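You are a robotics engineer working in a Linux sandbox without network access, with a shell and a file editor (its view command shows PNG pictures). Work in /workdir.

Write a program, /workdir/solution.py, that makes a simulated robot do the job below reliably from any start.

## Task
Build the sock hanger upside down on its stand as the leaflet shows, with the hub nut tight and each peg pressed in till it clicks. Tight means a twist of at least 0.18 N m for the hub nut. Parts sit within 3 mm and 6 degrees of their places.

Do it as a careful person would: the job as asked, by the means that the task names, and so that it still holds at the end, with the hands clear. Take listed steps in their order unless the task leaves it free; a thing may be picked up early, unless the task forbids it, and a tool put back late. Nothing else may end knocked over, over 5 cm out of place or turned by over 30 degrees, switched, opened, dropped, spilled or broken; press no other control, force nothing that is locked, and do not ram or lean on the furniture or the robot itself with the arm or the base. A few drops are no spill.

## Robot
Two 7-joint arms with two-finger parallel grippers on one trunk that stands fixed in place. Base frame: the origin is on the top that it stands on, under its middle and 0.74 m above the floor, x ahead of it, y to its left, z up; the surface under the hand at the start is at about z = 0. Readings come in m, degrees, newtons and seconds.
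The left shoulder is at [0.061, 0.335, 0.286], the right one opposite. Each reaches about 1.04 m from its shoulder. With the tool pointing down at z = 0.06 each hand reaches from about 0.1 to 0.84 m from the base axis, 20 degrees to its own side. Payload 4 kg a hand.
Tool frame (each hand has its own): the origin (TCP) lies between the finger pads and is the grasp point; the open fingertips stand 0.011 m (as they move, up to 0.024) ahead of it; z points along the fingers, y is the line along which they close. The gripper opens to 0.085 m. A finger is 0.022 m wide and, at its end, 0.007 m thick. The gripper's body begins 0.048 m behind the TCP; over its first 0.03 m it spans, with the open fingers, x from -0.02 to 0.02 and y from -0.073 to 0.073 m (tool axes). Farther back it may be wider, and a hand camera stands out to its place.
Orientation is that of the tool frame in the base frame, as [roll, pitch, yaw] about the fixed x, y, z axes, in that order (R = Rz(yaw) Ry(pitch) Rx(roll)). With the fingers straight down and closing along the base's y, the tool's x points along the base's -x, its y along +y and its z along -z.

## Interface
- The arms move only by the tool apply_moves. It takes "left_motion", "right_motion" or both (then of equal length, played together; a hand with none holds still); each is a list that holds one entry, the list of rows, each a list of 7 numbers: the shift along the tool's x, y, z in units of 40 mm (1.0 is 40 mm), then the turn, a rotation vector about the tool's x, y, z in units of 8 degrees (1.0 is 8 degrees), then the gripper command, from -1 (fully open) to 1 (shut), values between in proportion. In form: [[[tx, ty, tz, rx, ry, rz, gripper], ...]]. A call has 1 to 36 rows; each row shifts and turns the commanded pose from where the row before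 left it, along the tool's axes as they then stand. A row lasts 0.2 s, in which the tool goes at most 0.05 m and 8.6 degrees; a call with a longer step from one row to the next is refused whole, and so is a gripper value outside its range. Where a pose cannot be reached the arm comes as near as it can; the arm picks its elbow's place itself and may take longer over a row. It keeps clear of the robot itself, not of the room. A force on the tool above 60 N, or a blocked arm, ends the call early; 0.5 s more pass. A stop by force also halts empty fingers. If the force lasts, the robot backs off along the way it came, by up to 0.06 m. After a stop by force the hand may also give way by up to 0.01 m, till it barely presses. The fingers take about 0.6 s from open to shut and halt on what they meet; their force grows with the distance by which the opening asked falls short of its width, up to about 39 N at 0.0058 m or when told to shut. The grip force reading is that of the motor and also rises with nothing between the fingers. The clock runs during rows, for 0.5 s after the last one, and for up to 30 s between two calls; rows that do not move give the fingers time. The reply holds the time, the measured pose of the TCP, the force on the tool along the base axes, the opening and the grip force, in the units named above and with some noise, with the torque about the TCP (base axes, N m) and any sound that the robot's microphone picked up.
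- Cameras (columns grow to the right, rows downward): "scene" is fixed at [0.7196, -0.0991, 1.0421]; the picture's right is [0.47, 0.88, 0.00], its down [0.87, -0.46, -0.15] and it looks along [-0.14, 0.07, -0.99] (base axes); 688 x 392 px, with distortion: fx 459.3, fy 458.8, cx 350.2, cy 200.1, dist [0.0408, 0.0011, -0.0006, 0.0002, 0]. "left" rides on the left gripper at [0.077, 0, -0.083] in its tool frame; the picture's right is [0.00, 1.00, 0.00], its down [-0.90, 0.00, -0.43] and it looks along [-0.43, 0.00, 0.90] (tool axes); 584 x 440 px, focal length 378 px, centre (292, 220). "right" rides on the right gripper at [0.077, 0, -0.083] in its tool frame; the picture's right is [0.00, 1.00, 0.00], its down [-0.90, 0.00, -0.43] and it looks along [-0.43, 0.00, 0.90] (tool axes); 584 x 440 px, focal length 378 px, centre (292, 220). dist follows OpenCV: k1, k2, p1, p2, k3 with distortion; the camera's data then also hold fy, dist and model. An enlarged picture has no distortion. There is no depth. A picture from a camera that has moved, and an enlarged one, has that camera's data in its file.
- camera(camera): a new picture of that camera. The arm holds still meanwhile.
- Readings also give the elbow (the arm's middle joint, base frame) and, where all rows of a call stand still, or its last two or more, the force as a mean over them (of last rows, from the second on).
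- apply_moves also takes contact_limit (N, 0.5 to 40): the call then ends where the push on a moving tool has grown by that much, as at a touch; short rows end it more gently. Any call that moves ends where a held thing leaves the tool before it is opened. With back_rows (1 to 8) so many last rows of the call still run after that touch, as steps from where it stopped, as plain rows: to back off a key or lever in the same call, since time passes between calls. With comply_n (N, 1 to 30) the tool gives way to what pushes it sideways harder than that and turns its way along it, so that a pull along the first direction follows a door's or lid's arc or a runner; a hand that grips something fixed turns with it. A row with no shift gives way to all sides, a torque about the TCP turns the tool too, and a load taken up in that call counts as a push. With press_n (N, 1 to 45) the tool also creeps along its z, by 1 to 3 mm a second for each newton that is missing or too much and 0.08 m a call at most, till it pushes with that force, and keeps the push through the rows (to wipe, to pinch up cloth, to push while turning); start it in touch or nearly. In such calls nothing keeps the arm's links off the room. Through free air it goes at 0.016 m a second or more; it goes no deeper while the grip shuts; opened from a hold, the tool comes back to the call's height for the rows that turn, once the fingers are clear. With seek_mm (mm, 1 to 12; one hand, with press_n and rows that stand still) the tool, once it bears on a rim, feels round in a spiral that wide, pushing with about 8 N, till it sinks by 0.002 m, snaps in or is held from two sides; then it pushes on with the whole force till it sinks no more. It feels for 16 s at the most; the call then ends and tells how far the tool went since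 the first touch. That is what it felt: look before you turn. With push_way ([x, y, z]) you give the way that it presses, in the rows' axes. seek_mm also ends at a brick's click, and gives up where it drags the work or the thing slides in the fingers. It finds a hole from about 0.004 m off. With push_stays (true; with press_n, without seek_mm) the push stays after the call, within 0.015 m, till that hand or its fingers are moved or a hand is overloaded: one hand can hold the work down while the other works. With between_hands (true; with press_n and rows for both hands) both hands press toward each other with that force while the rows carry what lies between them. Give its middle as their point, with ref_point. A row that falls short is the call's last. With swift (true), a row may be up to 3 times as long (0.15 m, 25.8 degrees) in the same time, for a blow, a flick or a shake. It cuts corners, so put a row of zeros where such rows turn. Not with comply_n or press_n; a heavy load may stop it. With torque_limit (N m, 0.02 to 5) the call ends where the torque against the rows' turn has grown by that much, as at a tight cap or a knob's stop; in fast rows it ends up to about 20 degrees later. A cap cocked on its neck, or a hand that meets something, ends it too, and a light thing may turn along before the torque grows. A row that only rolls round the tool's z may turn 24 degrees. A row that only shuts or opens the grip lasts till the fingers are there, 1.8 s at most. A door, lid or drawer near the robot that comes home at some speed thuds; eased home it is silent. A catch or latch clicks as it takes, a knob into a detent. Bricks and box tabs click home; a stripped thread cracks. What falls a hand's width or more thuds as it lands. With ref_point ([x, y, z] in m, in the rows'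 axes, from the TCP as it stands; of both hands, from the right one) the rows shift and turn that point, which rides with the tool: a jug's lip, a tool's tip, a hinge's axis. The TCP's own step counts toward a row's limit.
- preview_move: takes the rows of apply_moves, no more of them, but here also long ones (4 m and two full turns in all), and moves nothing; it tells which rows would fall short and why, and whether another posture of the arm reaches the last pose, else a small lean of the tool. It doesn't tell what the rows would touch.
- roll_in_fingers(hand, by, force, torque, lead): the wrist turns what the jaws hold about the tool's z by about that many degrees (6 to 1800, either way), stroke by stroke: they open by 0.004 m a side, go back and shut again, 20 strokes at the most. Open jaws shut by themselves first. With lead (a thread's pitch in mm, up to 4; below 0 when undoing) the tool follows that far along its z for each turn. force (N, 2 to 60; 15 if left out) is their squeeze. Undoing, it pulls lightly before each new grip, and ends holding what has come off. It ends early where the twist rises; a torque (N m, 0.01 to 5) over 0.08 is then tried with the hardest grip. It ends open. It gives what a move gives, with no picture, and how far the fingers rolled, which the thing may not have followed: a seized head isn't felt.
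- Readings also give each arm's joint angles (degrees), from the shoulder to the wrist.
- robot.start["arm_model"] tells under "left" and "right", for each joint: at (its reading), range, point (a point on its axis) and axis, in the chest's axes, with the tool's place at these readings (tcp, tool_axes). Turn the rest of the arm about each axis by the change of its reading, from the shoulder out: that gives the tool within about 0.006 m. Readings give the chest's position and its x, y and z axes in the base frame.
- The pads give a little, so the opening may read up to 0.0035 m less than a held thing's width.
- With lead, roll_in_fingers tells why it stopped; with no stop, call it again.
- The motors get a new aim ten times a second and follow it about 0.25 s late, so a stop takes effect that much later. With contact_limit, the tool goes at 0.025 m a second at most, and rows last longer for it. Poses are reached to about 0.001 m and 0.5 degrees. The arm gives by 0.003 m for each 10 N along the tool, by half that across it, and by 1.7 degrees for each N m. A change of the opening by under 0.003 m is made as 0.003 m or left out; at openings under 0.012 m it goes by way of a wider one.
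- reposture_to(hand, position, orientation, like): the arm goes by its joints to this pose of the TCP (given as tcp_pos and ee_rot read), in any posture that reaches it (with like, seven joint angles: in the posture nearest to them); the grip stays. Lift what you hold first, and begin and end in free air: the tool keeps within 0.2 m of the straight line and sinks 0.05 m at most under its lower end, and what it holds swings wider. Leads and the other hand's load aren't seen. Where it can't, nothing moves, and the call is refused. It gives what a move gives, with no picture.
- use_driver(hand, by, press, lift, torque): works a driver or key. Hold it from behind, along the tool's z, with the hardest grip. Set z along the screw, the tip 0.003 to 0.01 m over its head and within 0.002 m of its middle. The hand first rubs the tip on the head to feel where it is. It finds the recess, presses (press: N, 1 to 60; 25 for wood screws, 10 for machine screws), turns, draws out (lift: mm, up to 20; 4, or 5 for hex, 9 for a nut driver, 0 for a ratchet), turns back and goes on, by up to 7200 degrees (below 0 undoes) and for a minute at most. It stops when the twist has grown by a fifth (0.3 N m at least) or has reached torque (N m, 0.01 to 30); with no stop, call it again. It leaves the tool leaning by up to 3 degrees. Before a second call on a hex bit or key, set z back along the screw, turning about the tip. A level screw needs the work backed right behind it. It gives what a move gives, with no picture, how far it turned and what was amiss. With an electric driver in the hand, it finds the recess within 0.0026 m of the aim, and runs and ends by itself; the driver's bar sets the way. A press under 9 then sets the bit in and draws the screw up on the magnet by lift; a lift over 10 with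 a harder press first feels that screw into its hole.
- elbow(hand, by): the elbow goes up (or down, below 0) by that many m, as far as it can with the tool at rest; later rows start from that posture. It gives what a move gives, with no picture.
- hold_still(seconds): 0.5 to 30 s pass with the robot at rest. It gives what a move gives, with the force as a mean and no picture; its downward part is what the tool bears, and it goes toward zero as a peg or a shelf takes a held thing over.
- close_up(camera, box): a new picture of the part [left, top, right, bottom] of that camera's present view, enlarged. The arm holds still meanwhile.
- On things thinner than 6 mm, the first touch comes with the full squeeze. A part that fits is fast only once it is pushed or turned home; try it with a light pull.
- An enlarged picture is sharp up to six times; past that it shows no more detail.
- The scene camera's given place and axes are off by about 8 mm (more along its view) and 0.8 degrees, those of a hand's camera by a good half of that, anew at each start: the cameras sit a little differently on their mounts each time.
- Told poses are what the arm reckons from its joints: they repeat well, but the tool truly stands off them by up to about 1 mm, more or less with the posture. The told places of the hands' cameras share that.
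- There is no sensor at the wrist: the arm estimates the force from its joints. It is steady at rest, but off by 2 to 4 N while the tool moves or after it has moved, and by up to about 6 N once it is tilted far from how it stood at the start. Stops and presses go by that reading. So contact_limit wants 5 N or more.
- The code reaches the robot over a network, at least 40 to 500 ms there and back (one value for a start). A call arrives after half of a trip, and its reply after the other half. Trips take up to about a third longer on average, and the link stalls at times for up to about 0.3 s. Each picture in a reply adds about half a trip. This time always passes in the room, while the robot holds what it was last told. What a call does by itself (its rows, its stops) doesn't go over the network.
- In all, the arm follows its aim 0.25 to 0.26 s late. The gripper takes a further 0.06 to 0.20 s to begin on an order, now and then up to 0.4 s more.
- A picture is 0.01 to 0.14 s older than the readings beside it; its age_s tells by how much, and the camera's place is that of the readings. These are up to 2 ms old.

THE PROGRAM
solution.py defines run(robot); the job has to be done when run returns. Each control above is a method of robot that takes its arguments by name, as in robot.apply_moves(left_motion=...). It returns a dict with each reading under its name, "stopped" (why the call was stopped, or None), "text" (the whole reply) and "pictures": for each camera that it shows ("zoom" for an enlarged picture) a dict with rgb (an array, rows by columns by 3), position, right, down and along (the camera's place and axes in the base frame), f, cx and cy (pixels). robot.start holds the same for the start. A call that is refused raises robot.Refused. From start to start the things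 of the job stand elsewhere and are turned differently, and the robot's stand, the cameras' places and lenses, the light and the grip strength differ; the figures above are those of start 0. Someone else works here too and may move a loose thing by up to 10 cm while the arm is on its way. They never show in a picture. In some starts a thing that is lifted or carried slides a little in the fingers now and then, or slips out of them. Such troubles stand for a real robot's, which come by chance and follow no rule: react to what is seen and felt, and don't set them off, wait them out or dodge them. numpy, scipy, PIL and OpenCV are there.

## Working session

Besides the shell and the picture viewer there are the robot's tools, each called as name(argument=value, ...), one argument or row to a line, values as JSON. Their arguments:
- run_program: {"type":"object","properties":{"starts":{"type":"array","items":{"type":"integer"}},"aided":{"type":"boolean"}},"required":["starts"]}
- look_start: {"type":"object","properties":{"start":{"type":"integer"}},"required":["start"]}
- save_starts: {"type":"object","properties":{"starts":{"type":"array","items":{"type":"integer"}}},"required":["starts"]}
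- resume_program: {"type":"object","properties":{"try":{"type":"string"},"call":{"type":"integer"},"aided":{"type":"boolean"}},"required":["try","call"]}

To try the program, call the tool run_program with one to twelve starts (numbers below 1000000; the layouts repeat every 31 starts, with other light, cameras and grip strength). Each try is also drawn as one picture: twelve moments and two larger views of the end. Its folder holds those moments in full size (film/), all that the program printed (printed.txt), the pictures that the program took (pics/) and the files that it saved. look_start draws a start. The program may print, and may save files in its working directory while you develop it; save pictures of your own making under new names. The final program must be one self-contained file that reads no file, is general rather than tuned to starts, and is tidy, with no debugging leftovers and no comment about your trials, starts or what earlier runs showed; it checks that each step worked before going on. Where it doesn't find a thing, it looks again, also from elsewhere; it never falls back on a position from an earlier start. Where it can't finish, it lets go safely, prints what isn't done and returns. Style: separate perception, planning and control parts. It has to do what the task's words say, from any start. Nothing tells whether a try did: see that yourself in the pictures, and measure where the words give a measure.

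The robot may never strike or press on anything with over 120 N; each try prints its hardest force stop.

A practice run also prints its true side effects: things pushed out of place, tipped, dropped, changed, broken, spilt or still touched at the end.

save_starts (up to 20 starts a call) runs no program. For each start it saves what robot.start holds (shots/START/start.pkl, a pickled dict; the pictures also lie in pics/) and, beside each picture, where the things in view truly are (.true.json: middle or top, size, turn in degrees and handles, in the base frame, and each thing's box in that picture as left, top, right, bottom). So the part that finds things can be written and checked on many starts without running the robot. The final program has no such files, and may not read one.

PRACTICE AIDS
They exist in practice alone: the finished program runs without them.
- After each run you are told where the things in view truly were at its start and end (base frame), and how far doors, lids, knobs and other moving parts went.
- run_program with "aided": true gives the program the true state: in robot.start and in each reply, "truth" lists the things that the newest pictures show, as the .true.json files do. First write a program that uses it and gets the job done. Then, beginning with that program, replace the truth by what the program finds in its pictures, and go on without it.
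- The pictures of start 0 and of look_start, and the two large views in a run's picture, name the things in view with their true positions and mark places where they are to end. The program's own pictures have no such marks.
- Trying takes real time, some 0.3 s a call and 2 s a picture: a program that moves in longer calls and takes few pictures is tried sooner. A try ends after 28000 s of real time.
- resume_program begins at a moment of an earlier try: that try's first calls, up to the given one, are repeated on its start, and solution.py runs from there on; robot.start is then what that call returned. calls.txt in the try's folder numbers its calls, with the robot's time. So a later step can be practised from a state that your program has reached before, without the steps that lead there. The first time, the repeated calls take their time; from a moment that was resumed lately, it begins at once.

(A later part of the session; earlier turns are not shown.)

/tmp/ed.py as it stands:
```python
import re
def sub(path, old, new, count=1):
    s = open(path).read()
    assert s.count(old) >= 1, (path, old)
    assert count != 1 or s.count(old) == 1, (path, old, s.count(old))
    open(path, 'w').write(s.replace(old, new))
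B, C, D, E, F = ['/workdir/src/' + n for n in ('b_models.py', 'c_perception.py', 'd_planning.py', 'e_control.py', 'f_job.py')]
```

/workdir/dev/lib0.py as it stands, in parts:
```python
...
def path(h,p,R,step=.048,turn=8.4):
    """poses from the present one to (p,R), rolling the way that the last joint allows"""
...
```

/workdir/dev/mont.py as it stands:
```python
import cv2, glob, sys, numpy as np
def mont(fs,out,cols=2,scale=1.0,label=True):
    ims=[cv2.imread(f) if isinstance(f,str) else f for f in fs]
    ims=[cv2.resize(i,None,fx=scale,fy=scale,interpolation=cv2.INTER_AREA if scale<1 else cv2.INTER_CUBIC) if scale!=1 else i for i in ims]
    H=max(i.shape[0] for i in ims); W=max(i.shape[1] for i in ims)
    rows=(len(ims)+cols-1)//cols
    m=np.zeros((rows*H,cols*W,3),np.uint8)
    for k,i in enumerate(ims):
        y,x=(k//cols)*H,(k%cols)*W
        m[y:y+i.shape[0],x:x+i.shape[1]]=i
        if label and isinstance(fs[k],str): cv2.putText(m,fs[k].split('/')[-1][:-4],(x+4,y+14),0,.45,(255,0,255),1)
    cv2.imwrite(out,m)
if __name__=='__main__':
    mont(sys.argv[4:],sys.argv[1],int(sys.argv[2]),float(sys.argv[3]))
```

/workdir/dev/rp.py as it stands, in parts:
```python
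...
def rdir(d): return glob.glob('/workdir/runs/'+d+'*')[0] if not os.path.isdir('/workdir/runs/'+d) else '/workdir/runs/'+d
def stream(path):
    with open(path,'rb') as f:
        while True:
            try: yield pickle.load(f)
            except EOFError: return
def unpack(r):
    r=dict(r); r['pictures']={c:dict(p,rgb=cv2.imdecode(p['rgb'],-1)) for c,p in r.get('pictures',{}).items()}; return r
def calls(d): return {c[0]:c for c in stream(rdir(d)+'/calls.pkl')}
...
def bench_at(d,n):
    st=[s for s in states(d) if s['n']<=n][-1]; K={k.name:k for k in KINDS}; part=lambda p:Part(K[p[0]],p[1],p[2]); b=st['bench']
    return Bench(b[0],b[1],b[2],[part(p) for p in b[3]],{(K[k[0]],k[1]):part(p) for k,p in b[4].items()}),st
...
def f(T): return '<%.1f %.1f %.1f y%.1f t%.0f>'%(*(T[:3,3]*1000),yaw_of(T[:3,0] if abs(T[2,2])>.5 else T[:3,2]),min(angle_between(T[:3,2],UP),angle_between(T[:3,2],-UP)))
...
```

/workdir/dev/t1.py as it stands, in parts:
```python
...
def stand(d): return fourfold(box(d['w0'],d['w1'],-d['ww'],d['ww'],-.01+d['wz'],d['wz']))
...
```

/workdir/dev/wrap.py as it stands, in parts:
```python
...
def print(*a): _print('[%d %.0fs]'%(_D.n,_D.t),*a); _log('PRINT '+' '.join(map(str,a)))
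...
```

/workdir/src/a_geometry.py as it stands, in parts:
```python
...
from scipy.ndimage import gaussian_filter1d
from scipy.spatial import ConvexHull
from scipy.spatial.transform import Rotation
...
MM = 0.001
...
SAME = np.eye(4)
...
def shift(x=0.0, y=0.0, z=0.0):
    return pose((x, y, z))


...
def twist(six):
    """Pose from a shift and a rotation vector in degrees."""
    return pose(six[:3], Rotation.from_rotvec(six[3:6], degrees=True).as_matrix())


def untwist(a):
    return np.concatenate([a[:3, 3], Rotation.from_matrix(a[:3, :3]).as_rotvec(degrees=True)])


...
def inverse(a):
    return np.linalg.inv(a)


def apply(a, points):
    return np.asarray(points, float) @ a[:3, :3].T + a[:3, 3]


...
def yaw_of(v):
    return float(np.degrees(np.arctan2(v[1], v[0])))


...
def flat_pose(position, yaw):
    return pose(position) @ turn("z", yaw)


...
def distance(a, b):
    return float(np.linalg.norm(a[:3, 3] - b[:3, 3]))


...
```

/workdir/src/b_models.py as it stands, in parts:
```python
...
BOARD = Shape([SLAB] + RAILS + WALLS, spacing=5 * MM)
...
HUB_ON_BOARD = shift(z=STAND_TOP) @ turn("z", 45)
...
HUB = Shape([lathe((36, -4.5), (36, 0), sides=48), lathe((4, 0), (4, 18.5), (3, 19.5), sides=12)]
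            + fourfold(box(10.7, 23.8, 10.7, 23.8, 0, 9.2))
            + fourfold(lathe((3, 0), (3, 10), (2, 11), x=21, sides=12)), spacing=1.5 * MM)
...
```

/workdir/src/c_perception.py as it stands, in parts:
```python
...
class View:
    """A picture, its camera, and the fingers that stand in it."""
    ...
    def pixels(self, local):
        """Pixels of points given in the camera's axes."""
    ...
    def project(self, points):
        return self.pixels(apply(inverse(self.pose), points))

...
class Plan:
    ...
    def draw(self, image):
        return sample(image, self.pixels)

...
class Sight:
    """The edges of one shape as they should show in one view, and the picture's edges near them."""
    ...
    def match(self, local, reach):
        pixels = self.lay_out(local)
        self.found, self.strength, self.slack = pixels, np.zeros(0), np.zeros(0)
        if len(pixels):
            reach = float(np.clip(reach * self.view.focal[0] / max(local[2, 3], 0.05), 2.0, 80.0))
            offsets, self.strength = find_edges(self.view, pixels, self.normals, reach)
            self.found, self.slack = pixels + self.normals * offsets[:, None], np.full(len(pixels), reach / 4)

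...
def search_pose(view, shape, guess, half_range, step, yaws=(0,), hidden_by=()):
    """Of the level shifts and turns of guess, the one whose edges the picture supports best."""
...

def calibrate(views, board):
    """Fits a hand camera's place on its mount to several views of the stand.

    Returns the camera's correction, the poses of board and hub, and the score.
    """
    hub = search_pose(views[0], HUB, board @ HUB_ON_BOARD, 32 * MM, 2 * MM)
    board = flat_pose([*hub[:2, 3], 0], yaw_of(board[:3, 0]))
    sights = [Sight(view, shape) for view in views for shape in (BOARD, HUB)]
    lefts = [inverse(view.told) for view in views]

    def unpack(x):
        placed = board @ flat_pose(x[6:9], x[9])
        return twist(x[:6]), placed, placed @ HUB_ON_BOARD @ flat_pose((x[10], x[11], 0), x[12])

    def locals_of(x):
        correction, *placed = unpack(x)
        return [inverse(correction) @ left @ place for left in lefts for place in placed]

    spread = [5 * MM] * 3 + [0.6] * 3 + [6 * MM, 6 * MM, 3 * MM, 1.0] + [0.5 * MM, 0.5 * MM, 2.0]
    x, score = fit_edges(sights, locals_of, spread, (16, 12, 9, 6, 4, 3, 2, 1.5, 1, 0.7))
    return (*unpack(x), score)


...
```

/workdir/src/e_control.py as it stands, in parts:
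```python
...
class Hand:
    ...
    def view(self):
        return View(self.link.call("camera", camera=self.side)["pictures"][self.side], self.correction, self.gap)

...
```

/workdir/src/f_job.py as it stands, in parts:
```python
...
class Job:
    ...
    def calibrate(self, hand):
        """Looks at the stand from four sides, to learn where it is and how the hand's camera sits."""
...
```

```bash
cd /workdir; sed -n 451,900p src/f_job.py
```

```text
    def refit_hub(self, view, hidden_by=()):
        """Follows the hub. Seen close to its stop, it is taken to stand there."""
        bench = self.bench
        screens = bench.fitted_solids() + list(hidden_by)
        hub, score = max((fit_pose([view], HUB, bench.hub @ turn("z", by), (2, 2, 0.3, 0, 0, 2), NEAR, screens)
                          for by in (0, -4, 4)), key=lambda fit: fit[1] - angle(fit[0], bench.hub) / 60)
        if score < 0.25:
            raise Lost("the hub was not made out")
        bench.hub = hub
        if abs(bench.hub_slack()) < 3:
            at_stop = hub @ turn("z", -bench.hub_slack())
            bench.hub, _ = fit_pose([view], HUB, at_stop, (1, 1, 0.3, 0, 0, 0), FINE, screens)

    def over_hub(self, hand, height):
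        """The easiest upright tool pose on the hub's axis, with the jaws between the arms."""
        tools = [self.bench.hub @ tool_down((0, 0, height), yaw) for yaw in range(45, 360, 90)]
        return min(tools, key=lambda tool: hand.reach.effort(tool, 0.5 * hand.roll))

    def turn_hub_to_its_stop(self):
        """Takes up the hub's play in its stand, so that tightening the nut will not twist it under the arms."""
        bench = self.bench
        hand = self.hand_for(bench.hub[:3, 3])
        height = 13.5 * MM + fingertip(8 * MM)
        hand.travel(shift(z=STANDOFF) @ self.over_hub(hand, height), bench.obstacles(), 30 * MM)
        self.refit_hub(hand.zoom(HUB.solid.at(bench.hub).corners))
        tool = self.over_hub(hand, height)
        hand.slide(shift(z=12 * MM) @ tool, exact=True)
        turned = hand.feel(tool) < 3 * MM and hand.shut_on(8 * MM)
        if turned:
            hand.turn_against(bench.hub_slack() + 3, 0.25)
            bench.move_hanger(bench.hub @ turn("z", -bench.hub_slack()) @ inverse(bench.hub))
        hand.set_opening(30 * MM)
        hand.slide(shift(z=STANDOFF) @ hand.aim)
        self.refit_hub(hand.zoom(HUB.solid.at(bench.hub).corners))
        if not turned or abs(bench.hub_slack()) > 4:
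            raise Mishap("the hub did not turn to its stop")

    def fit_all(self, kind, indices):
        for index in indices:
            if (kind, index) not in self.bench.fitted:
                self.persist(self.fit, kind, index, attempts=20)
                print(f"Fitted {kind.name} {kind.count - self.bench.lacking(kind)} of {kind.count}.")

    def fit(self, kind, index):
        if kind in PEG_HOLES and abs(self.bench.hanger_yaw()) > 2:
            self.straighten()
        self.seat_load(self.fetch(kind, index), index)
        self.setbacks.clear()

    def seat_load(self, hand, index):
        kind = hand.load.kind
        seat_it = {ARM: self.lay_arm, NUT: self.start_nut}.get(kind, self.press_peg)
        if not any(seat_it(hand, index, self.line_up(hand, index)) for _ in range(3)):
            raise Mishap(f"the {kind.name} does not go onto its seat")

    def seat_for(self, hand, index):
        """The seat of the held part; of a round part's seats, the one easiest for the arm."""
        kind, in_hand = hand.load.kind, hand.load.in_hand
        turns = {ARM: [0], NUT: range(0, 360, 15)}.get(kind, (0, 180))
        seats = [self.bench.seat(kind, index) @ turn("z", by) for by in turns]
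        seats = [seat for seat in seats if self.has_room(hand, seat @ inverse(in_hand))]
        if not seats:
            raise Mishap(f"the {kind.name} cannot be fitted in this grip")
        roll = 0.0 if kind is NUT else hand.roll
        return min(seats, key=lambda seat: min(hand.reach.effort(seat @ inverse(in_hand), roll), 9)
                   + angle(seat, hand.held().pose) / 900)

    def has_room(self, hand, tool):
        """Whether the fingers keep off the hanger as they press in a peg and let go of it."""
        return hand.load.kind not in PEG_HOLES or all(
            self.bench.fixed().gap(gripper(hand.load.width + more).at(tool)) > 1 * MM for more in (0, RELEASE))

    def line_up(self, hand, index):
        """Hovers over the seat and sees it and the held part in one picture. Returns the tool pose that seats it."""
        bench, kind = self.bench, hand.load.kind
        seat = self.seat_for(hand, index)
        on_seat = inverse(bench.seat(kind, index)) @ seat
        hand.travel(shift(z=HOVER[kind]) @ seat @ inverse(hand.load.in_hand), bench.obstacles())
        if kind in PEG_HOLES:
            below = apply(seat, box(-35, 35, -35, 35, 30, 30))
        else:
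            below = HUB.solid.at(bench.hub).corners.reshape(-1, 3)
        view = hand.zoom(np.vstack([below, hand.held().solid().corners.reshape(-1, 3)]), 5 * MM)
        self.check_load(hand, view)
        if kind in PEG_HOLES:
            self.refit_arms(view, [index], [hand.held().solid()])
        else:
            self.refit_hub(view, [hand.held().solid()])
        tool = bench.seat(kind, index) @ on_seat @ inverse(hand.load.in_hand)
        if not is_ready(hand.load) or not self.has_room(hand, tool):
            raise Mishap(f"the {kind.name} has slid in the fingers")
        return tool

    def refit_arms(self, view, indices, hidden_by=()):
        """Follows some of the fastened arms, and with them the whole hanger."""
        bench, places = self.bench, {}
        screens = bench.fitted_solids(but=[ARM]) + list(hidden_by)
        for index, by in itertools.product(indices, (0, -2.5, 2.5, -5, 5)):
            if index not in places:
                guess = bench.hub @ turn("z", by) @ inverse(bench.hub) @ bench.fitted[ARM, index].pose
                seen, score = fit_pose([view], ARM.shape, guess, (2, 2, 0.2, 0, 0, 1), NEAR[1:], screens)
                if score > 0.55:
                    places[index] = seen
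        if 2 * len(places) < len(indices):
            raise Lost("the arms were not made out")
        bench.move_arms(places)

    def sighting(self, view, kind, seat, spread, but=None):
        """A part as it is seen near its seat."""
        return Part(kind, *fit_pose([view], kind.shape, seat, spread, NEAR[1:], self.bench.fitted_solids([but])))

    def arm_on_pin(self, view, index):
        """Enters the arm at that pin as fitted if it lies flat on it, else as loose. Returns whether it is fitted."""
        bench = self.bench
        bench.fitted.pop((ARM, index), None)
        seat, pin = bench.seat(ARM, index), shift(x=PIN_HOLE * MM)
        for by in (0, -4, 4, -8, 8):
            arm = self.sighting(view, ARM, seat @ pin @ turn("z", by) @ inverse(pin), (2, 2, 2, 1, 2, 2))
            if (arm.score > 0.6 and distance(arm.pose @ pin, seat @ pin) < 2.5 * MM
                    and angle_between(arm.pose[:3, 2], UP) < 3):
                place = flat_pose([*arm.pose[:2, 3], seat[2, 3]], yaw_of(arm.pose[:3, 0]))
                bench.fitted[ARM, index] = Part(ARM, place)
                return True
        bench.loose.append(Part(ARM, seat, SURE))
        return False

    def lay_arm(self, hand, index, tool):
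        """Lowers the held arm, at and round its place, till it sinks onto the pin. Returns whether it did."""
        seat = self.bench.seat(ARM, index)
        for probe in ARM_PROBES_MM:
            over = pose(seat[:3, :2] @ probe * MM) @ tool
            hand.slide(shift(z=15 * MM) @ over, exact=True)
            if hand.feel(shift(z=-2 * MM) @ over, 4 * MM) < 5.5 * MM:
                break
        else:
            hand.slide(shift(z=HOVER[ARM]) @ tool)
            return False
        hand.release()
        hand.slide(shift(z=45 * MM) @ over)
        hub_top = apply(self.bench.hub, box(-36, 36, -36, 36, 0, 0))
        view = hand.zoom(np.vstack([apply(seat, ARM_BODY), hub_top]), 5 * MM)
        if not self.arm_on_pin(view, index):
            raise Mishap("the arm does not lie true on its pin")
        return True

    def view_of_hanger(self, height=0.15):
        hand = self.hand_for(self.bench.hub[:3, 3])
        hand.travel(self.over_hub(hand, height), self.bench.obstacles(), FULL_OPENING)
        return hand, hand.view()

    def grip_arm(self, place):
        """Shuts a hand on the outer half of the arm that lies at about that place. Returns the hand."""
        hand = self.hand_for(place[:3, 3])
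        tool = hand.easiest(place @ shift(x=38 * MM) @ ARM.grips[0] @ turn("z", flip) for flip in (0, 180))
        hand.travel(shift(z=STANDOFF) @ tool, self.bench.obstacles(), ARM.width + 2 * RELEASE)
        hand.slide(shift(z=14 * MM) @ tool, exact=True)
        if hand.feel(tool) > 3.5 * MM or not hand.shut_on(ARM.width):
            hand.release()
            hand.slide(shift(z=STANDOFF) @ tool)
            raise Mishap("the fingers missed the arm")
        return hand

    def check_the_arms(self):
        """Returns whether all arms lie true. Those that lie askew on their pins are nudged into line."""
        bench = self.bench
        _, view = self.view_of_hanger()
        self.refit_hub(view)
        if not all([self.arm_on_pin(view, index) for index in range(ARM.count)]):
            return False
        if abs(bench.hub_slack()) > 1:
            self.turn_hub_to_its_stop()
            return False
        askew = [index for index in range(ARM.count)
                 if angle(bench.fitted[ARM, index].pose, bench.seat(ARM, index)) > 1.3]
        for index in askew:
            hand = self.grip_arm(bench.seat(ARM, index))
            bench.fitted[ARM, index].pose = bench.seat(ARM, index)
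            hand.release()
            hand.slide(shift(z=STANDOFF) @ hand.aim)
        return not askew

    def turn_arm_over(self, index):
        """One hand lifts an arm off its pin; the other takes it from below and lays it back."""
        bench = self.bench
        _, view = self.view_of_hanger()
        self.refit_hub(view)
        if (ARM, index) in bench.fitted and self.arm_on_pin(view, index):
            hand = self.grip_arm(bench.fitted[ARM, index].pose)
            arm = bench.fitted.pop((ARM, index))
            hand.load = Load(ARM, inverse(hand.tool) @ arm.pose @ turn("x", 180), ARM.width)
            hand.slide(shift(z=HOVER[ARM]) @ hand.aim)
            self.hand_over(hand, self.partner(hand))
            self.seat_load(self.partner(hand), index)

    def start_nut(self, hand, index, tool):
        """Sets the nut on the stud and gives it its first turns."""
        tool = NUT_ON_STUD @ inverse(NUT_ON_HUB) @ tool
        hand.slide(shift(z=8 * MM) @ tool, exact=True)
        hand.feel(shift(z=-4 * MM) @ tool, 6 * MM)
        hand.load = None
        hand.screw(720, NUT_TORQUE)
        nut = self.nut_on_stud(hand)
        if nut is None:
            raise Mishap("the nut did not take the thread")
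        self.bench.fitted[NUT, index] = nut
        return True

    def nut_on_stud(self, hand):
        """Lifts the open fingers and looks. Returns the nut if it sits square on the stud."""
        bench = self.bench
        hand.set_opening(NUT.width + 2 * RELEASE)
        hand.slide(shift(z=30 * MM) @ hand.aim)
        bench.fitted.pop((NUT, 0), None)
        seat = bench.hub @ NUT_ON_HUB @ shift(z=3 * MM)
        nut = self.sighting(hand.zoom(NUT.solid.at(seat).corners), NUT, seat, (1.5, 1.5, 4, 2, 2, 0))
        if nut.score > SURE and spacing_on_plan(nut.pose, seat) < 3 * MM and angle_between(nut.pose[:3, 2], UP) < 4:
            bench.fitted[NUT, 0] = nut
            return nut
        bench.loose.append(Part(NUT, nut.pose, 0.8))
        return None

    def straddle_nut(self, hand):
        nut = self.bench.fitted[NUT, 0].pose
        tool = pose(nut[:3, 3] + NUT.grips[0][:3, 3], self.over_hub(hand, 0.04)[:3, :3])
        hand.travel(shift(z=STANDOFF) @ tool, self.bench.obstacles(), NUT.width + RELEASE)
        hand.slide(shift(z=18 * MM) @ tool, exact=True)
        if hand.feel(tool) > 4 * MM:
            hand.slide(shift(z=STANDOFF) @ tool)
            raise Mishap("the fingers missed the nut")

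    def tighten_nut(self):
        bench = self.bench
        for _ in range(6):
            if (NUT, 0) not in bench.fitted:
                self.fit(NUT, 0)
            hand = self.hand_for(bench.hub[:3, 3])
            self.straddle_nut(hand)
            tight = ("twist" in hand.screw(720, NUT_TORQUE) and hand.shut_on(NUT.width)
                     and hand.turn_against(25, NUT_TORQUE))
            nut = self.nut_on_stud(hand)
            if tight and nut and nut.pose[2, 3] - bench.seat(NUT, 0)[2, 3] < 3 * MM:
                self.nut_tight = True
                print("The hub nut is tight.")
                return
        raise Mishap("the nut does not come tight")

    def take_nut_off(self):
        bench = self.bench
        self.nut_tight = False
        for _ in range(8):
            if (NUT, 0) not in bench.fitted:
                return
            hand = self.hand_for(bench.hub[:3, 3])
            self.straddle_nut(hand)
            hand.screw(-1080, 3 * NUT_TORQUE)
            bench.move_hanger(bench.hub @ turn("z", HUB_PLAY - bench.hanger_yaw()) @ inverse(bench.hub))
            if hand.gap > NUT.width + 3 * MM:
                self.nut_on_stud(hand)
            elif hand.shut_on(NUT.width):
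                del bench.fitted[NUT, 0]
                hand.load = Load(NUT, inverse(NUT.grips[0]), NUT.width)
                hand.slide(shift(z=STANDOFF) @ hand.aim)
                self.put_aside(hand)
        raise Mishap("the nut does not come off")

    def straighten(self):
        """Turns the fastened hanger by its nut until the arms lie along the stand."""
        bench = self.bench
        for _ in range(4):
            hand, view = self.view_of_hanger(0.13)
            self.refit_arms(view, range(ARM.count))
            by = bench.hanger_yaw()
            if abs(by) < 1:
                return
            self.straddle_nut(hand)
            if hand.shut_on(NUT.width):
                hand.turn_against(by, 0.15)
                bench.move_hanger(bench.hub @ turn("z", -by) @ inverse(bench.hub))
            hand.release()
            hand.slide(shift(z=STANDOFF) @ hand.aim)

    def peg_height(self, hand, kind, index):
        """How far a peg stands above its seat; infinite if none is seen there."""
        seat = self.bench.seat(kind, index)
        view = hand.zoom(apply(seat, np.vstack([PEG_BODY, box(-30, 30, -30, 30, 30, 30)])))
        with suppress(Lost):
            self.refit_arms(view, [index], [kind.solid.at(seat)])
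        seat = self.bench.seat(kind, index)
        peg = max((self.sighting(view, kind, shift(z=rise * MM) @ seat, (0.4, 0.4, 3, 1, 1, 6)) for rise in (0, 5, 9)),
                  key=lambda peg: peg.score)
        return peg.pose[2, 3] - seat[2, 3] if peg.score > 0.4 else np.inf

    def find_hole(self, hand, tool, seat):
        """Touches down with the stem at and round the hole's place, and ends where it sinks deepest.

        Returns how far the peg then stands above its seat.
        """
        def touch(probe):
            over = pose(seat[:3, :2] @ probe * MM) @ tool
            hand.slide(shift(z=PEG_STEM + 7 * MM) @ over, exact=True)
            return hand.feel(shift(z=-PEG_STEM) @ over, 2 * PEG_STEM + 4 * MM) - PEG_STEM

        heights = {}
        for probe in PEG_PROBES_MM:
            heights[probe] = touch(probe)
            if min(heights.values()) < max(PEG_STEM - 0.6 * MM, max(heights.values()) - 2.5 * MM):
                break
        deepest = min(heights, key=heights.get)
        return heights[probe] if deepest == probe else touch(deepest)

    def push_on_peg(self, hand, seat):
        """Presses on the end of a standing peg with the shut fingers. Returns whether it clicked."""
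        tool = frame(seat[:3, 3] + (PEG_HALF_LENGTH + fingertip(0)) * UP, -UP, hand.aim[:3, 0])
        hand.travel(shift(z=STANDOFF) @ tool, self.bench.obstacles(), 0.0)
        clicked = hand.feel(shift(z=-3 * MM) @ tool, PEG_STEM + 6 * MM) > 1 * MM and hand.press(PEG_FORCES[-1], -UP)
        hand.slide(shift(z=STANDOFF) @ tool)
        return clicked

    def draw_peg_out(self, hand, index):
        """Lifts the held peg. Returns whether it came out; if the hanger came along, sets that down again."""
        arm, down, lift = self.bench.fitted[ARM, index], hand.aim, 10 * MM
        hand.slide(shift(z=lift) @ down)
        view = hand.zoom(arm.solid().corners)
        screens = self.bench.fitted_solids(but=[ARM]) + [hand.held().solid()]
        seen, _ = max((fit_pose([view], ARM.shape, shift(z=rise) @ arm.pose, (0.3, 1.5, 4, 1, 1, 1), FINE, screens)
                       for rise in (0, lift / 2, lift)), key=lambda fit: fit[1])
        if seen[2, 3] - arm.pose[2, 3] < 0.4 * lift:
            hand.slide(shift(z=HOVER[hand.load.kind]) @ down)
            return True
        hand.feel(down)
        return False

    def press_peg(self, hand, index, tool):
        bench, kind = self.bench, hand.load.kind
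        self.link.heard_click()
        touched_at = self.find_hole(hand, tool, bench.seat(kind, index))
        clicked = any(hand.press(force, -UP) for force in PEG_FORCES)
        if not clicked:
            sunk = min(touched_at, self.peg_height(hand, kind, index)) < 3 * MM
            if self.draw_peg_out(hand, index):
                if sunk and (YELLOW_PEG, index) not in bench.fitted:
                    raise UpsideDown(index)
                return False
        overlap = apply(inverse(hand.load.in_hand), fingertip(kind.width) * UP)[2] + PEG_HALF_LENGTH
        hand.release()
        hand.slide(shift(z=overlap + 16 * MM) @ tool)
        height = self.peg_height(hand, kind, index)
        peg = Part(kind, bench.seat(kind, index), 0.6)
        if not clicked and height == np.inf:
            bench.loose.append(peg)
            raise Mishap(f"the {kind.name} is not in its hole")
        bench.fitted[kind, index] = peg
        if not clicked or 5 * MM < height < np.inf:
            clicked = self.push_on_peg(hand, peg.pose) or clicked
        if not clicked:
            self.unclicked.add((kind, index))
        return True

    def leaning_pegs(self, hand, index):
        """Looks at an arm from close by. Returns those of its pegs that are not seen to stand upright."""
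        bench = self.bench
        middle = bench.fitted[ARM, index].pose @ shift(x=20 * MM)
        tool = hand.easiest(middle @ tool_down((0, 0, 0.11), yaw) for yaw in (90, -90))
        hand.travel(tool, bench.obstacles(), FULL_OPENING)
        view = hand.zoom(apply(middle, box(-60, 60, -15, 15, 0, 65)))
        self.refit_arms(view, [index])
        pegs = [fit_standing_peg(view, kind, bench.seat(kind, index), bench.fitted_solids([bench.fitted[kind, index]]))
                for kind in PEG_HOLES]
        return [peg for peg in pegs if peg.score < SURE or angle_between(peg.pose[:3, 2], -UP) > 3.3
                or distance(peg.pose, bench.seat(peg.kind, index)) > 2.2 * MM]

    def set_upright(self, hand, peg, index):
        """Shuts the jaws across a peg's top, which brings it over its hole. Returns whether the peg is there.

        One that was far out may have worked up in its hole, and is pressed home once more.
        """
        seat = self.bench.seat(peg.kind, index)
        top = apply(inverse(seat) @ peg.pose, (0, 0, -PEG_HALF_LENGTH))[:2]
        across = np.abs(top).argmax()
        sweep = np.clip(top[across], -16 * MM, 16 * MM)
        top[across] -= sweep
        spot = apply(seat, (*top, 8 * MM - PEG_HALF_LENGTH - fingertip(peg.kind.width)))
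        tool = hand.easiest(frame(spot, -UP, way * seat[:3, 1 - across]) for way in (1, -1))
        hand.travel(shift(z=STANDOFF) @ tool, self.bench.obstacles(), peg.kind.width + RELEASE + 2 * abs(sweep))
        hand.slide(shift(z=14 * MM) @ tool, exact=True)
        is_there = True
        if hand.feel(tool) < 3 * MM:
            is_there = hand.shut_on(peg.kind.width) or hand.gap > 5 * MM
            was_far_out = distance(peg.pose, seat) > 3 * MM
            if is_there and was_far_out and np.linalg.norm(top) < 6 * MM and hand.press(PEG_FORCES[0], -UP):
                self.unclicked.discard((peg.kind, index))
            hand.release()
        hand.slide(shift(z=STANDOFF) @ tool)
        return is_there

    def check_the_pegs(self):
        """Rights the pegs that lean in their holes. Returns whether all are still in them."""
        bench, leaning = self.bench, []
        for index in range(ARM.count):
            hand = self.hand_for(bench.fitted[ARM, index].pose[:3, 3])
            for _ in range(6):
                pegs = self.leaning_pegs(hand, index)
                if not pegs:
                    break
                if not self.set_upright(hand, pegs[0], index):
                    bench.loose.append(bench.fitted.pop((pegs[0].kind, index)))
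                    return False
            leaning += pegs
        self.straighten()
        if leaning:
            raise Mishap(f"a {leaning[0].kind.name} does not stand upright")
        return True


def run(robot):
    job = Job(robot)
    try:
        job.build()
    except Unfinished as reason:
        print(f"Stopped because {reason}.")
    job.let_go()
    left = job.left_to_do()
    print(f"Not done: {', '.join(left)}." if left else "The sock hanger is built.")
```

```bash
cd /workdir; cat dev/rp.py dev/core.py dev/wrap.py dev/build.sh
```

```text
"""helpers to look at a recorded try"""
import core
from core import *
exec(compile(open('/workdir/dev/wrap.py').read(),'wrap','exec'),core.__dict__) if os.environ.get('WRAP') else None
def rdir(d): return glob.glob('/workdir/runs/'+d+'*')[0] if not os.path.isdir('/workdir/runs/'+d) else '/workdir/runs/'+d
def stream(path):
    with open(path,'rb') as f:
        while True:
            try: yield pickle.load(f)
            except EOFError: return
def unpack(r):
    r=dict(r); r['pictures']={c:dict(p,rgb=cv2.imdecode(p['rgb'],-1)) for c,p in r.get('pictures',{}).items()}; return r
def calls(d): return {c[0]:c for c in stream(rdir(d)+'/calls.pkl')}
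def states(d): return list(stream(rdir(d)+'/states.pkl'))
def pics(d,ns,out='/workdir/pics/m.png',cols=3,scale=.8):
    C=calls(d); ims=[]
    for n in ns:
        for c,p in unpack(C[n][3])['pictures'].items():
            im=p['rgb'][:,:,::-1].copy(); cv2.putText(im,'%d %s'%(n,c),(4,16),0,.6,(255,0,255),2); ims.append(im)
    mont(ims,out,cols,scale)
class Done(BaseException): pass
class Replay:
    """feeds the recorded replies back"""
    class Refused(Exception): pass
    def __init__(s,d,until=10**6):
        s.C=calls(d); s.start=unpack(s.C[0][3]); s.n=0; s.until=until
    def __getattr__(s,name):
        def call(**k):
            s.n+=1
            if s.n>s.until or s.n not in s.C: raise Done
            n,nm,kk,r=s.C[s.n]
            if nm!=name: print('diverged at',n,nm,name); raise Done
            if isinstance(r,str): raise s.Refused(r)
            return unpack(r)
        return call
def bench_at(d,n):
    st=[s for s in states(d) if s['n']<=n][-1]; K={k.name:k for k in KINDS}; part=lambda p:Part(K[p[0]],p[1],p[2]); b=st['bench']
    return Bench(b[0],b[1],b[2],[part(p) for p in b[3]],{(K[k[0]],k[1]):part(p) for k,p in b[4].items()}),st
def view_at(C,n,st):
    side=C[n][2]['camera']; p=list(unpack(C[n][3])['pictures'].values())[0]
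    if side=='scene': return View(p)
    m=max(k for k in C if k<=n and isinstance(C[k][3],dict) and side+'_finger_gap' in C[k][3])
    return View(p,st['hands'][side=='right'][0],min(C[m][3][side+'_finger_gap'],.085))
def f(T): return '<%.1f %.1f %.1f y%.1f t%.0f>'%(*(T[:3,3]*1000),yaw_of(T[:3,0] if abs(T[2,2])>.5 else T[:3,2]),min(angle_between(T[:3,2],UP),angle_between(T[:3,2],-UP)))
if __name__=='__main__': pics(sys.argv[1],[int(a) for a in sys.argv[2:]],cols=3 if len(sys.argv)>6 else 2)
import os; os.environ.setdefault('OMP_NUM_THREADS','1')
import glob, json, pickle, sys, time
for _f in sorted(glob.glob('/workdir/src/*.py')):
    exec(compile(open(_f).read(),_f,'exec'))
sys.path.insert(0,'/workdir/dev')
from mont import mont
np.set_printoptions(precision=3,suppress=True,linewidth=200)
def load(d): return pickle.load(open('/workdir/runs/'+d+'/log.pkl','rb'))
def shot(i): return pickle.load(open('/workdir/shots/%d/start.pkl'%i,'rb'))
def truth(i): return json.load(open('/workdir/shots/%d/pics/000_scene.true.json'%i))['things']
def true_board(T):
    t=[t for t in T if 'board' in t['name']][0]; return flat_pose(t['centre'][:2]+[0],t['yaw'])
def true_leaflet(T):
    t=[t for t in T if 'leaflet' in t['name']][0]; return flat_pose(t['centre'][:2]+[0],t['yaw'])@shift(y=-.0965)
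def img(v): return np.clip(v.tones[:,:,::-1],0,255).astype(np.uint8).copy()
def draw(v,shape,W,im=None,col=(0,255,0),hidden_by=()):
    im=img(v) if im is None else im
    for u in Sight(v,shape,hidden_by).lay_out(inverse(v.pose)@W).round().astype(int): im[u[1],u[0]]=col
    return im
def draw_solid(v,solid,im,col=(255,0,255)):
    for c in v.project(solid.corners): cv2.polylines(im,[cv2.convexHull(np.clip(c,-1e4,1e4).astype(np.int32))],True,col,1)
    return im
COL={ARM:(255,255,0),NUT:(255,255,255),YELLOW_PEG:(0,255,255),RED_PEG:(0,0,255)}
def draw_parts(v,parts,im):
    for p in parts:
        l,w=p.kind.footprint
        u=v.project(apply(p.pose,[(l/2,w/2,0),(-l/2,w/2,0),(-l/2,-w/2,0),(l/2,-w/2,0)])).round().astype(np.int32)
        cv2.polylines(im,[u],True,COL[p.kind],1); cv2.putText(im,'%d'%(p.score*100),tuple(map(int,u[0])),0,.4,(0,255,0),1)
    return im
def tool_of(r,n): return pose(r[n+'_tcp_pos'],Rotation.from_euler('xyz',r[n+'_ee_rot'],degrees=True).as_matrix())


# ---------------- development wrapper ----------------
import pickle as _pk, time as _tm, traceback as _tb, io as _io
_plain_run = run
class _D: depth=0; n=0; t=0.0; out=None; job=None; states=None; hook=None
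def _log(s):
    if _D.out: _D.out.write('%3d %6.1f %s%s\n'%(_D.n,_D.t,' '*_D.depth,s)); _D.out.flush()
def _fmt(x):
    if isinstance(x,np.ndarray) and x.shape==(4,4):
        return '<%.1f %.1f %.1f y%.1f t%.0f>'%(*(x[:3,3]*1000),yaw_of(x[:3,0] if abs(x[2,2])>.5 else x[:3,2]),min(angle_between(x[:3,2],UP),angle_between(x[:3,2],-UP)))
    if isinstance(x,np.ndarray): return str(np.round(x,3).tolist()) if x.size<8 else '[..]'
    if isinstance(x,Part): return '%s%s s%.2f'%(x.kind.name,_fmt(x.pose),x.score)
    if isinstance(x,Load): return 'Load(%s %s w%.0f)'%(x.kind.name,np.round(untwist(x.in_hand)*[1e3,1e3,1e3,1,1,1],1).tolist(),x.width*1000)
    if isinstance(x,Grasp): return 'Grasp(%s o%.0f w%.0f c%.1f)'%(_fmt(x.tool),x.opening*1000,x.load.width*1000,x.difficulty)
    if isinstance(x,Kind): return x.name
    if isinstance(x,Hand): return x.side
    if isinstance(x,(float,np.floating)): return '%.4g'%x
    if isinstance(x,(tuple,list)): return '('+', '.join(filter(None,map(_fmt,x)))+')' if len(x)<14 else '(%d)'%len(x)
    if isinstance(x,(str,int,bool,np.bool_)) or x is None: return str(x)
    return ''
def _trace(f,name,enter=True):
    def g(*a,**k):
        if enter: _log('%s %s'%(name,_fmt(a))); _D.depth+=1
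        try: r=f(*a,**k)
        except Exception as e:
            if enter: _D.depth-=1
            raise
        if enter: _D.depth-=1
        if r is not None or not enter: _log('%s -> %s'%(name,_fmt(r)))
        if _D.hook: _D.hook(name,a,k,r)
        return r
    return g
for _n in 'find_the_bench calibrate clear_the_stand turn_hub_to_its_stop fit search inspect pick approach drag put_aside hand_over line_up lay_arm check_the_arms start_nut screw nut_on_stud tighten_nut straighten press_peg find_hole push_on_peg take_stock peg_height check_the_hanger look_at park take_nut_off turn_arm_over grip_arm draw_peg_out check_the_pegs leaning_pegs set_upright look_over'.split():
    if hasattr(Job,_n): setattr(Job,_n,_trace(getattr(Job,_n),_n,_n not in('peg_height','park','look_at')) if _n not in('park','look_at') else getattr(Job,_n))
for _n in 'feel press shut_on turn_against screw wipe'.split(): setattr(Hand,_n,_trace(getattr(Hand,_n),_n,False))
def _outer(f,name):
    def g(*a,**k):
        busy=getattr(_D,'busy',False); _D.busy=True
        try: return f(*a,**k) if busy else _trace(f,name,False)(*a,**k)
        finally: _D.busy=busy
    return g
for _n in 'find_board find_leaflet calibrate find_parts locate fit_load fit_standing_peg fit_pose plan_grasp plan_drag plan_put_aside plan_handover'.split(): globals()[_n]=_outer(globals()[_n],_n)
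_print=print
def print(*a): _print('[%d %.0fs]'%(_D.n,_D.t),*a); _log('PRINT '+' '.join(map(str,a)))
def _pack(r):
    r=dict(r); r['pictures']={c:dict(p,rgb=cv2.imencode('.png',p['rgb'])[1]) for c,p in r.get('pictures',{}).items()}; return r
class _Recorder:
    def __init__(s,robot,folder='.'):
        s.robot,s.start,s.Refused=robot,robot.start,robot.Refused; s.f=open(folder+'/calls.pkl','wb'); _pk.dump((0,'start',{},_pack(robot.start)),s.f)
    def __getattr__(s,name):
        def call(**k):
            _D.n+=1
            try: r=getattr(s.robot,name)(**k)
            except s.Refused as e: _log('REFUSED %s %s'%(name,e)); _pk.dump((_D.n,name,k,str(e)),s.f); raise
            dt=r.get('t',_D.t)-_D.t; _D.t+=dt; _pk.dump((_D.n,name,k,_pack(r)),s.f); s.f.flush()
            side=k.get('hand') or ('left' if 'left_motion' in k else 'right' if 'right_motion' in k else None)
            opts=' '.join('%s=%s'%(a,_fmt(b)) for a,b in k.items() if 'motion' not in a and a!='hand')
            if side:
                T=pose(r[side+'_tcp_pos'],Rotation.from_euler('xyz',r[side+'_ee_rot'],degrees=True).as_matrix())
                extra=' '.join('%s=%s'%(a,b) for a,b in r.items() if b and not a.startswith(('left','right','chest')) and a not in('t','text','pictures','truth'))
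                _log('# %s %s%s %s +%.1fs %s g%.1f F%s q%s %s'%(side[0].upper(),name.replace('apply_moves','mv'),len(k.get(side+'_motion',[[]])[0]) or '',opts,dt,_fmt(T),r[side+'_finger_gap']*1000,np.round(r[side+'_ft_force']).astype(int).tolist(),','.join('%.0f'%x for x in r[side+'_joint angles']),extra))
            else: _log('# %s %s'%(name,opts))
            return r
        return call
def _state(job):
    part=lambda p:(p.kind.name,p.pose,p.score); b=job.bench
    return dict(n=_D.n,bench=(b.board,b.leaflet,b.hub,[part(p) for p in b.loose],{(k[0].name,k[1]):part(p) for k,p in b.fitted.items()}),
        hands=[(h.correction,h.aim,h.opening,job.boards.get(h)) for h in job.hands],tight=job.nut_tight,doubts=(job.first_arms,job.doubts))
def _restore(job,st):
    K={k.name:k for k in KINDS}; part=lambda p:Part(K[p[0]],p[1],p[2]); b=st['bench']
    job.bench=Bench(b[0],b[1],b[2],[part(p) for p in b[3]],{(K[k[0]],k[1]):part(p) for k,p in b[4].items()})
    for h,(c,a,o,bd) in zip(job.hands,st['hands']): h.correction,h.aim,h.opening=c,a,o; job.boards[h]=bd
    job.nut_tight=st['tight']
    if 'doubts' in st: job.first_arms,job.doubts=st['doubts']
_persist=Job.persist
def _persist_logged(self,step,*a,**k):
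    _D.job=self
    if self.bench and _D.states and not any(h.load for h in self.hands): _pk.dump(_state(self),_D.states); _D.states.flush(); _log('STATE saved')
    return _persist(self,step,*a,**k)
Job.persist=_persist_logged
def _stream(path):
    with open(path,'rb') as f:
        while True:
            try: yield _pk.load(f)
            except EOFError: return
def _unpack(r):
    r=dict(r); r['pictures']={c:dict(p,rgb=cv2.imdecode(p['rgb'],-1)) for c,p in r.get('pictures',{}).items()}; return r
RESUME=None
def run(robot,folder='.'):
    _D.out=open(folder+'/trace.txt','w'); _D.states=open(folder+'/states.pkl','wb'); _D.n=0; _D.t=robot.start['t']; _D.depth=0
    rec=_Recorder(robot,folder); c0=_tm.process_time()
    try:
        if RESUME:
            st,start=_pk.loads(RESUME); now=robot.start; rec.start=_unpack(start); job=Job(rec); job.link.readings.update(now); _D.n=st['n']; _restore(job,st)
            try: _rest(job)
            except Unfinished as e: print('Stopped',e)
            job.let_go()
        else: _plain_run(rec)
    except Exception: _log(_tb.format_exc()); _print(_tb.format_exc()[-900:])
    _print('calls %d, t %.0f, cpu %.0f'%(_D.n,_D.t,_tm.process_time()-c0))
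def _rest(self):
    self.assemble()
#!/bin/bash
# dev build: source + logging wrapper + optional extra from stdin args
cd /workdir; cat src/*.py dev/wrap.py "$@" > solution.py; python -c "import ast;ast.parse(open('/workdir/solution.py').read())"
```

```bash
cd /workdir/dev; python rp.py 023_start14 5 11 14 16 18 20
```

```text
(no output)
```

View /workdir/pics/m.png

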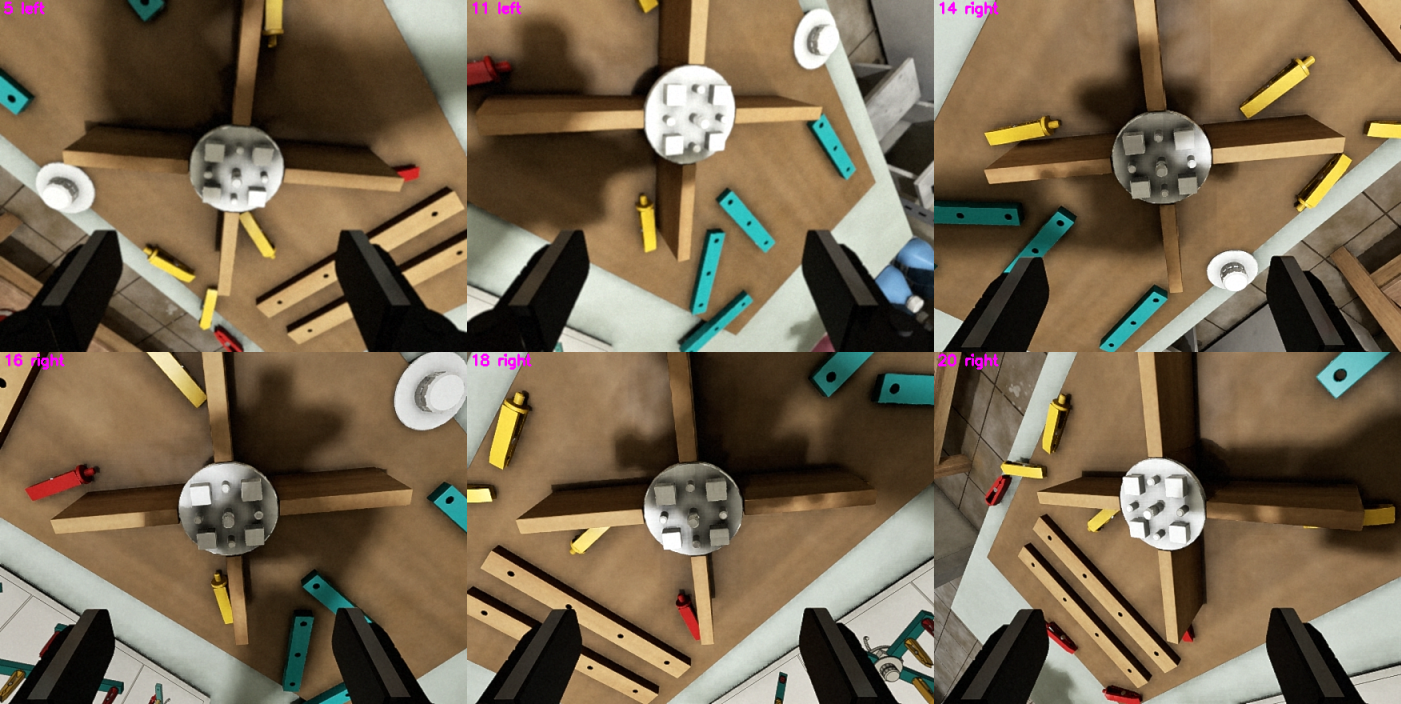

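```bash
cd /workdir/dev; cat > /tmp/c14.py <<'E'
import sys; sys.path.insert(0,'/workdir/dev')
from rp import *
C=calls('023_start14')
b,st=bench_at('023_start14',12)
print(f(b.board),f(b.hub))
views=[View(list(unpack(C[n][3])['pictures'].values())[0],SAME,.085) for n in (14,16,18,20)]
for v in views:
    h=search_pose(v,HUB,b.board@HUB_ON_BOARD,32*MM,2*MM); print('search',f(h))
c,board,hub,s=calibrate(views,b.board); print(untwist(c),f(board),f(hub),s)
ims=[]
for v in views:
    im=draw(v,BOARD,b.board); im=draw(v,HUB,b.hub,im)
    v.pose=v.told@c
    im=draw(v,BOARD,board,im,(255,0,255)); im=draw(v,HUB,hub,im,(255,0,255)); ims.append(im)
mont(ims,'/workdir/pics/m.png',2,1.2)
E
python /tmp/c14.py; grep -h "calibrate ->" ../runs/02[0-3]*/trace.txt ../runs/01[0-9]*/trace.txt | awk '{print $NF}' | tr -d ')' | sort -n | tr '\n' ' '
```

```text
<504.1 -9.5 -0.6 y91.2 t0> <504.0 -9.7 75.4 y136.3 t0>
search <506.1 -17.5 75.4 y136.2 t0>
search <494.1 -11.5 75.4 y136.2 t0>
search <502.1 0.5 75.4 y136.2 t0>
search <502.1 0.5 75.4 y136.2 t0>
[-0.001 -0.003  0.002 -0.249  0.067  0.414] <504.2 -17.4 1.6 y89.9 t0> <504.2 -17.5 77.6 y134.8 t0> 0.3778846859931946
0.3653 0.3751 0.3768 0.3779 0.419 0.4253 0.4257 0.4271 0.6347 0.6429 0.654 0.6725 0.6845 0.6856 0.6885 0.6889 0.694 0.6954 0.6959 0.6977 0.698 0.7096 0.7115 0.7116 0.714 0.7142 0.7158 0.7164 0.7185 0.7191 0.7195 0.7199 0.7236 0.7256 0.7266 0.7286 0.7292 0.7312 0.733 0.735 0.7352 0.7354 0.7382 0.7392 0.7439 0.7449 0.7458 0.747 0.749 0.7498 0.7522 0.7524 0.7699 0.7765 0.7816 0.7878 
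```

View /workdir/pics/m.png

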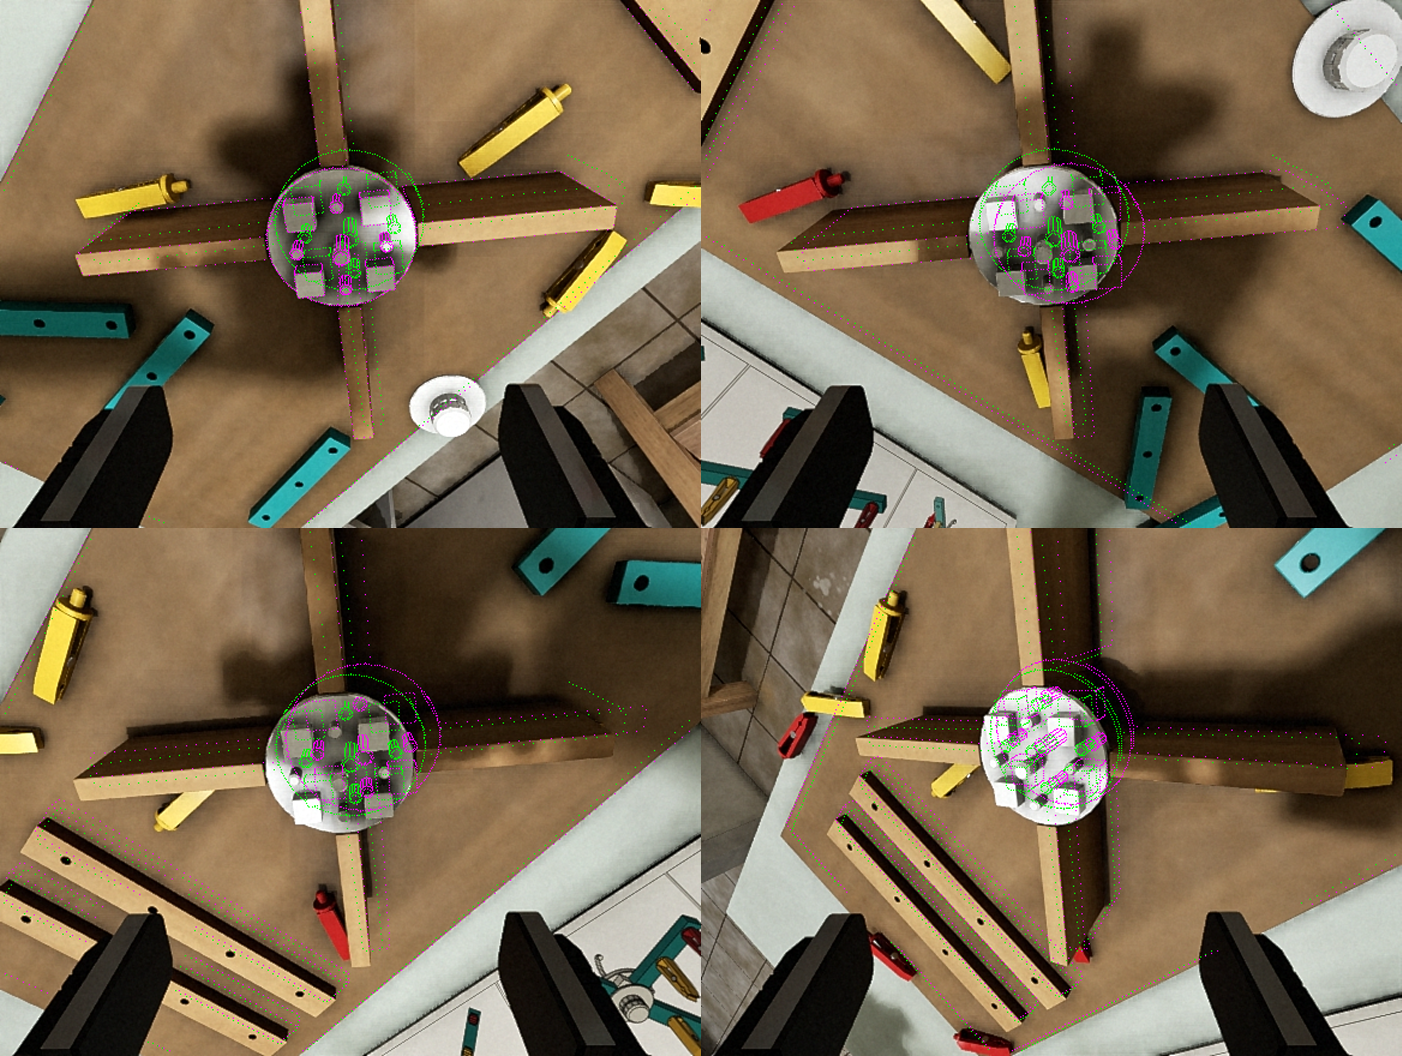

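```bash
cd /workdir/dev; cat > /tmp/e1.py <<'E'
exec(open('/tmp/ed.py').read())
sub(C,'''def calibrate(views, board):
    """Fits a hand camera's place on its mount to several views of the stand.

    Returns the camera's correction, the poses of board and hub, and the score.
    """
    hub = search_pose(views[0], HUB, board @ HUB_ON_BOARD, 32 * MM, 2 * MM)
    board = flat_pose([*hub[:2, 3], 0], yaw_of(board[:3, 0]))
    sights = [Sight(view, shape) for view in views for shape in (BOARD, HUB)]
    lefts = [inverse(view.told) for view in views]

    def unpack(x):
        placed = board @ flat_pose(x[6:9], x[9])
        return twist(x[:6]), placed, placed @ HUB_ON_BOARD @ flat_pose((x[10], x[11], 0), x[12])
''','''def rough_calibration(views, board):
    """The camera's sideways shift on its mount and the board's pose, from where the hub shows in each view."""
    hub = board @ HUB_ON_BOARD
    seen = [view.project(search_pose(view, HUB, hub, 40 * MM, 2 * MM)[:3, 3]) for view in views]

    def misses(x):
        middle = hub[:3, 3] + (*x[2:], 0)
        return np.ravel([view.pixels(apply(inverse(view.told @ shift(*x[:2])), middle)) for view in views]) - np.ravel(seen)

    x = least_squares(misses, np.zeros(4), x_scale=MM, loss="cauchy", f_scale=6.0).x
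    return shift(*x[:2]), shift(*x[2:]) @ board


def calibrate(views, board):
    """Fits a hand camera's place on its mount to several views of the stand.

    Returns the camera's correction, the poses of board and hub, and the score.
    """
    mount, board = rough_calibration(views, board)
    sights = [Sight(view, shape) for view in views for shape in (BOARD, HUB)]
    lefts = [inverse(view.told) for view in views]

    def unpack(x):
        placed = board @ flat_pose(x[6:9], x[9])
        return mount @ twist(x[:6]), placed, placed @ HUB_ON_BOARD @ flat_pose((x[10], x[11], 0), x[12])
''')
sub('/workdir/src/a_geometry.py','from scipy.spatial import ConvexHull','from scipy.optimize import least_squares\nfrom scipy.spatial import ConvexHull')
E
python /tmp/e1.py; cat > /tmp/call.py <<'E'
import sys,re; sys.path.insert(0,'/workdir/dev')
from rp import *
import core
def first(d,upto):
    out={}
    for c in stream(rdir(d)+'/calls.pkl'):
        out[c[0]]=c
        if c[0]>upto: break
    return out
rng=np.random.default_rng(0)
for d in sorted(os.listdir('/workdir/runs')):
    if not re.match(r'0(1[4-9]|2\d)_start',d) or not os.path.exists('/workdir/runs/%s/trace.txt'%d): continue
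    tr=open('/workdir/runs/%s/trace.txt'%d).read()
    ms=re.findall(r'^ *(\d+) \S+ +calibrate -> (.*)$',tr,re.M)[:2]
    if not ms: continue
    C=first(d,40)
    for n,old in ms:
        n=int(n); ns=[k for k in C if k<=n and C[k][1]=='camera'][-4:]
        b,st=bench_at(d,ns[0])
        views=[View(list(unpack(C[k][3])['pictures'].values())[0],SAME,.085) for k in ns]
        t=time.time(); c,board,hub,s=calibrate(views,b.board)
        line='%s %s c=%s %s %.2f (old %s) %.1fs'%(d,C[n][2]['camera'][0],(untwist(c)*[1e3,1e3,1e3,1,1,1]).round(1),f(hub),s,old[-7:-3],time.time()-t)
        # stress: put the camera further off
        worst=[]
        for k in range(3):
            e=twist(np.r_[rng.normal(0,5*MM,3),rng.normal(0,.6,3)])
            for v in views: v.told0=getattr(v,'told0',v.told); v.told=v.told0@c@e; v.pose=v.told
            c2,b2,h2,s2=calibrate(views,b.board@shift(*rng.normal(0,5*MM,2))); worst.append('%.2f/%.1f'%(s2,distance(h2,hub)/MM))
        print(line,worst,flush=True)
E
timeout 560 python /tmp/call.py
```

```text
(no output)
```

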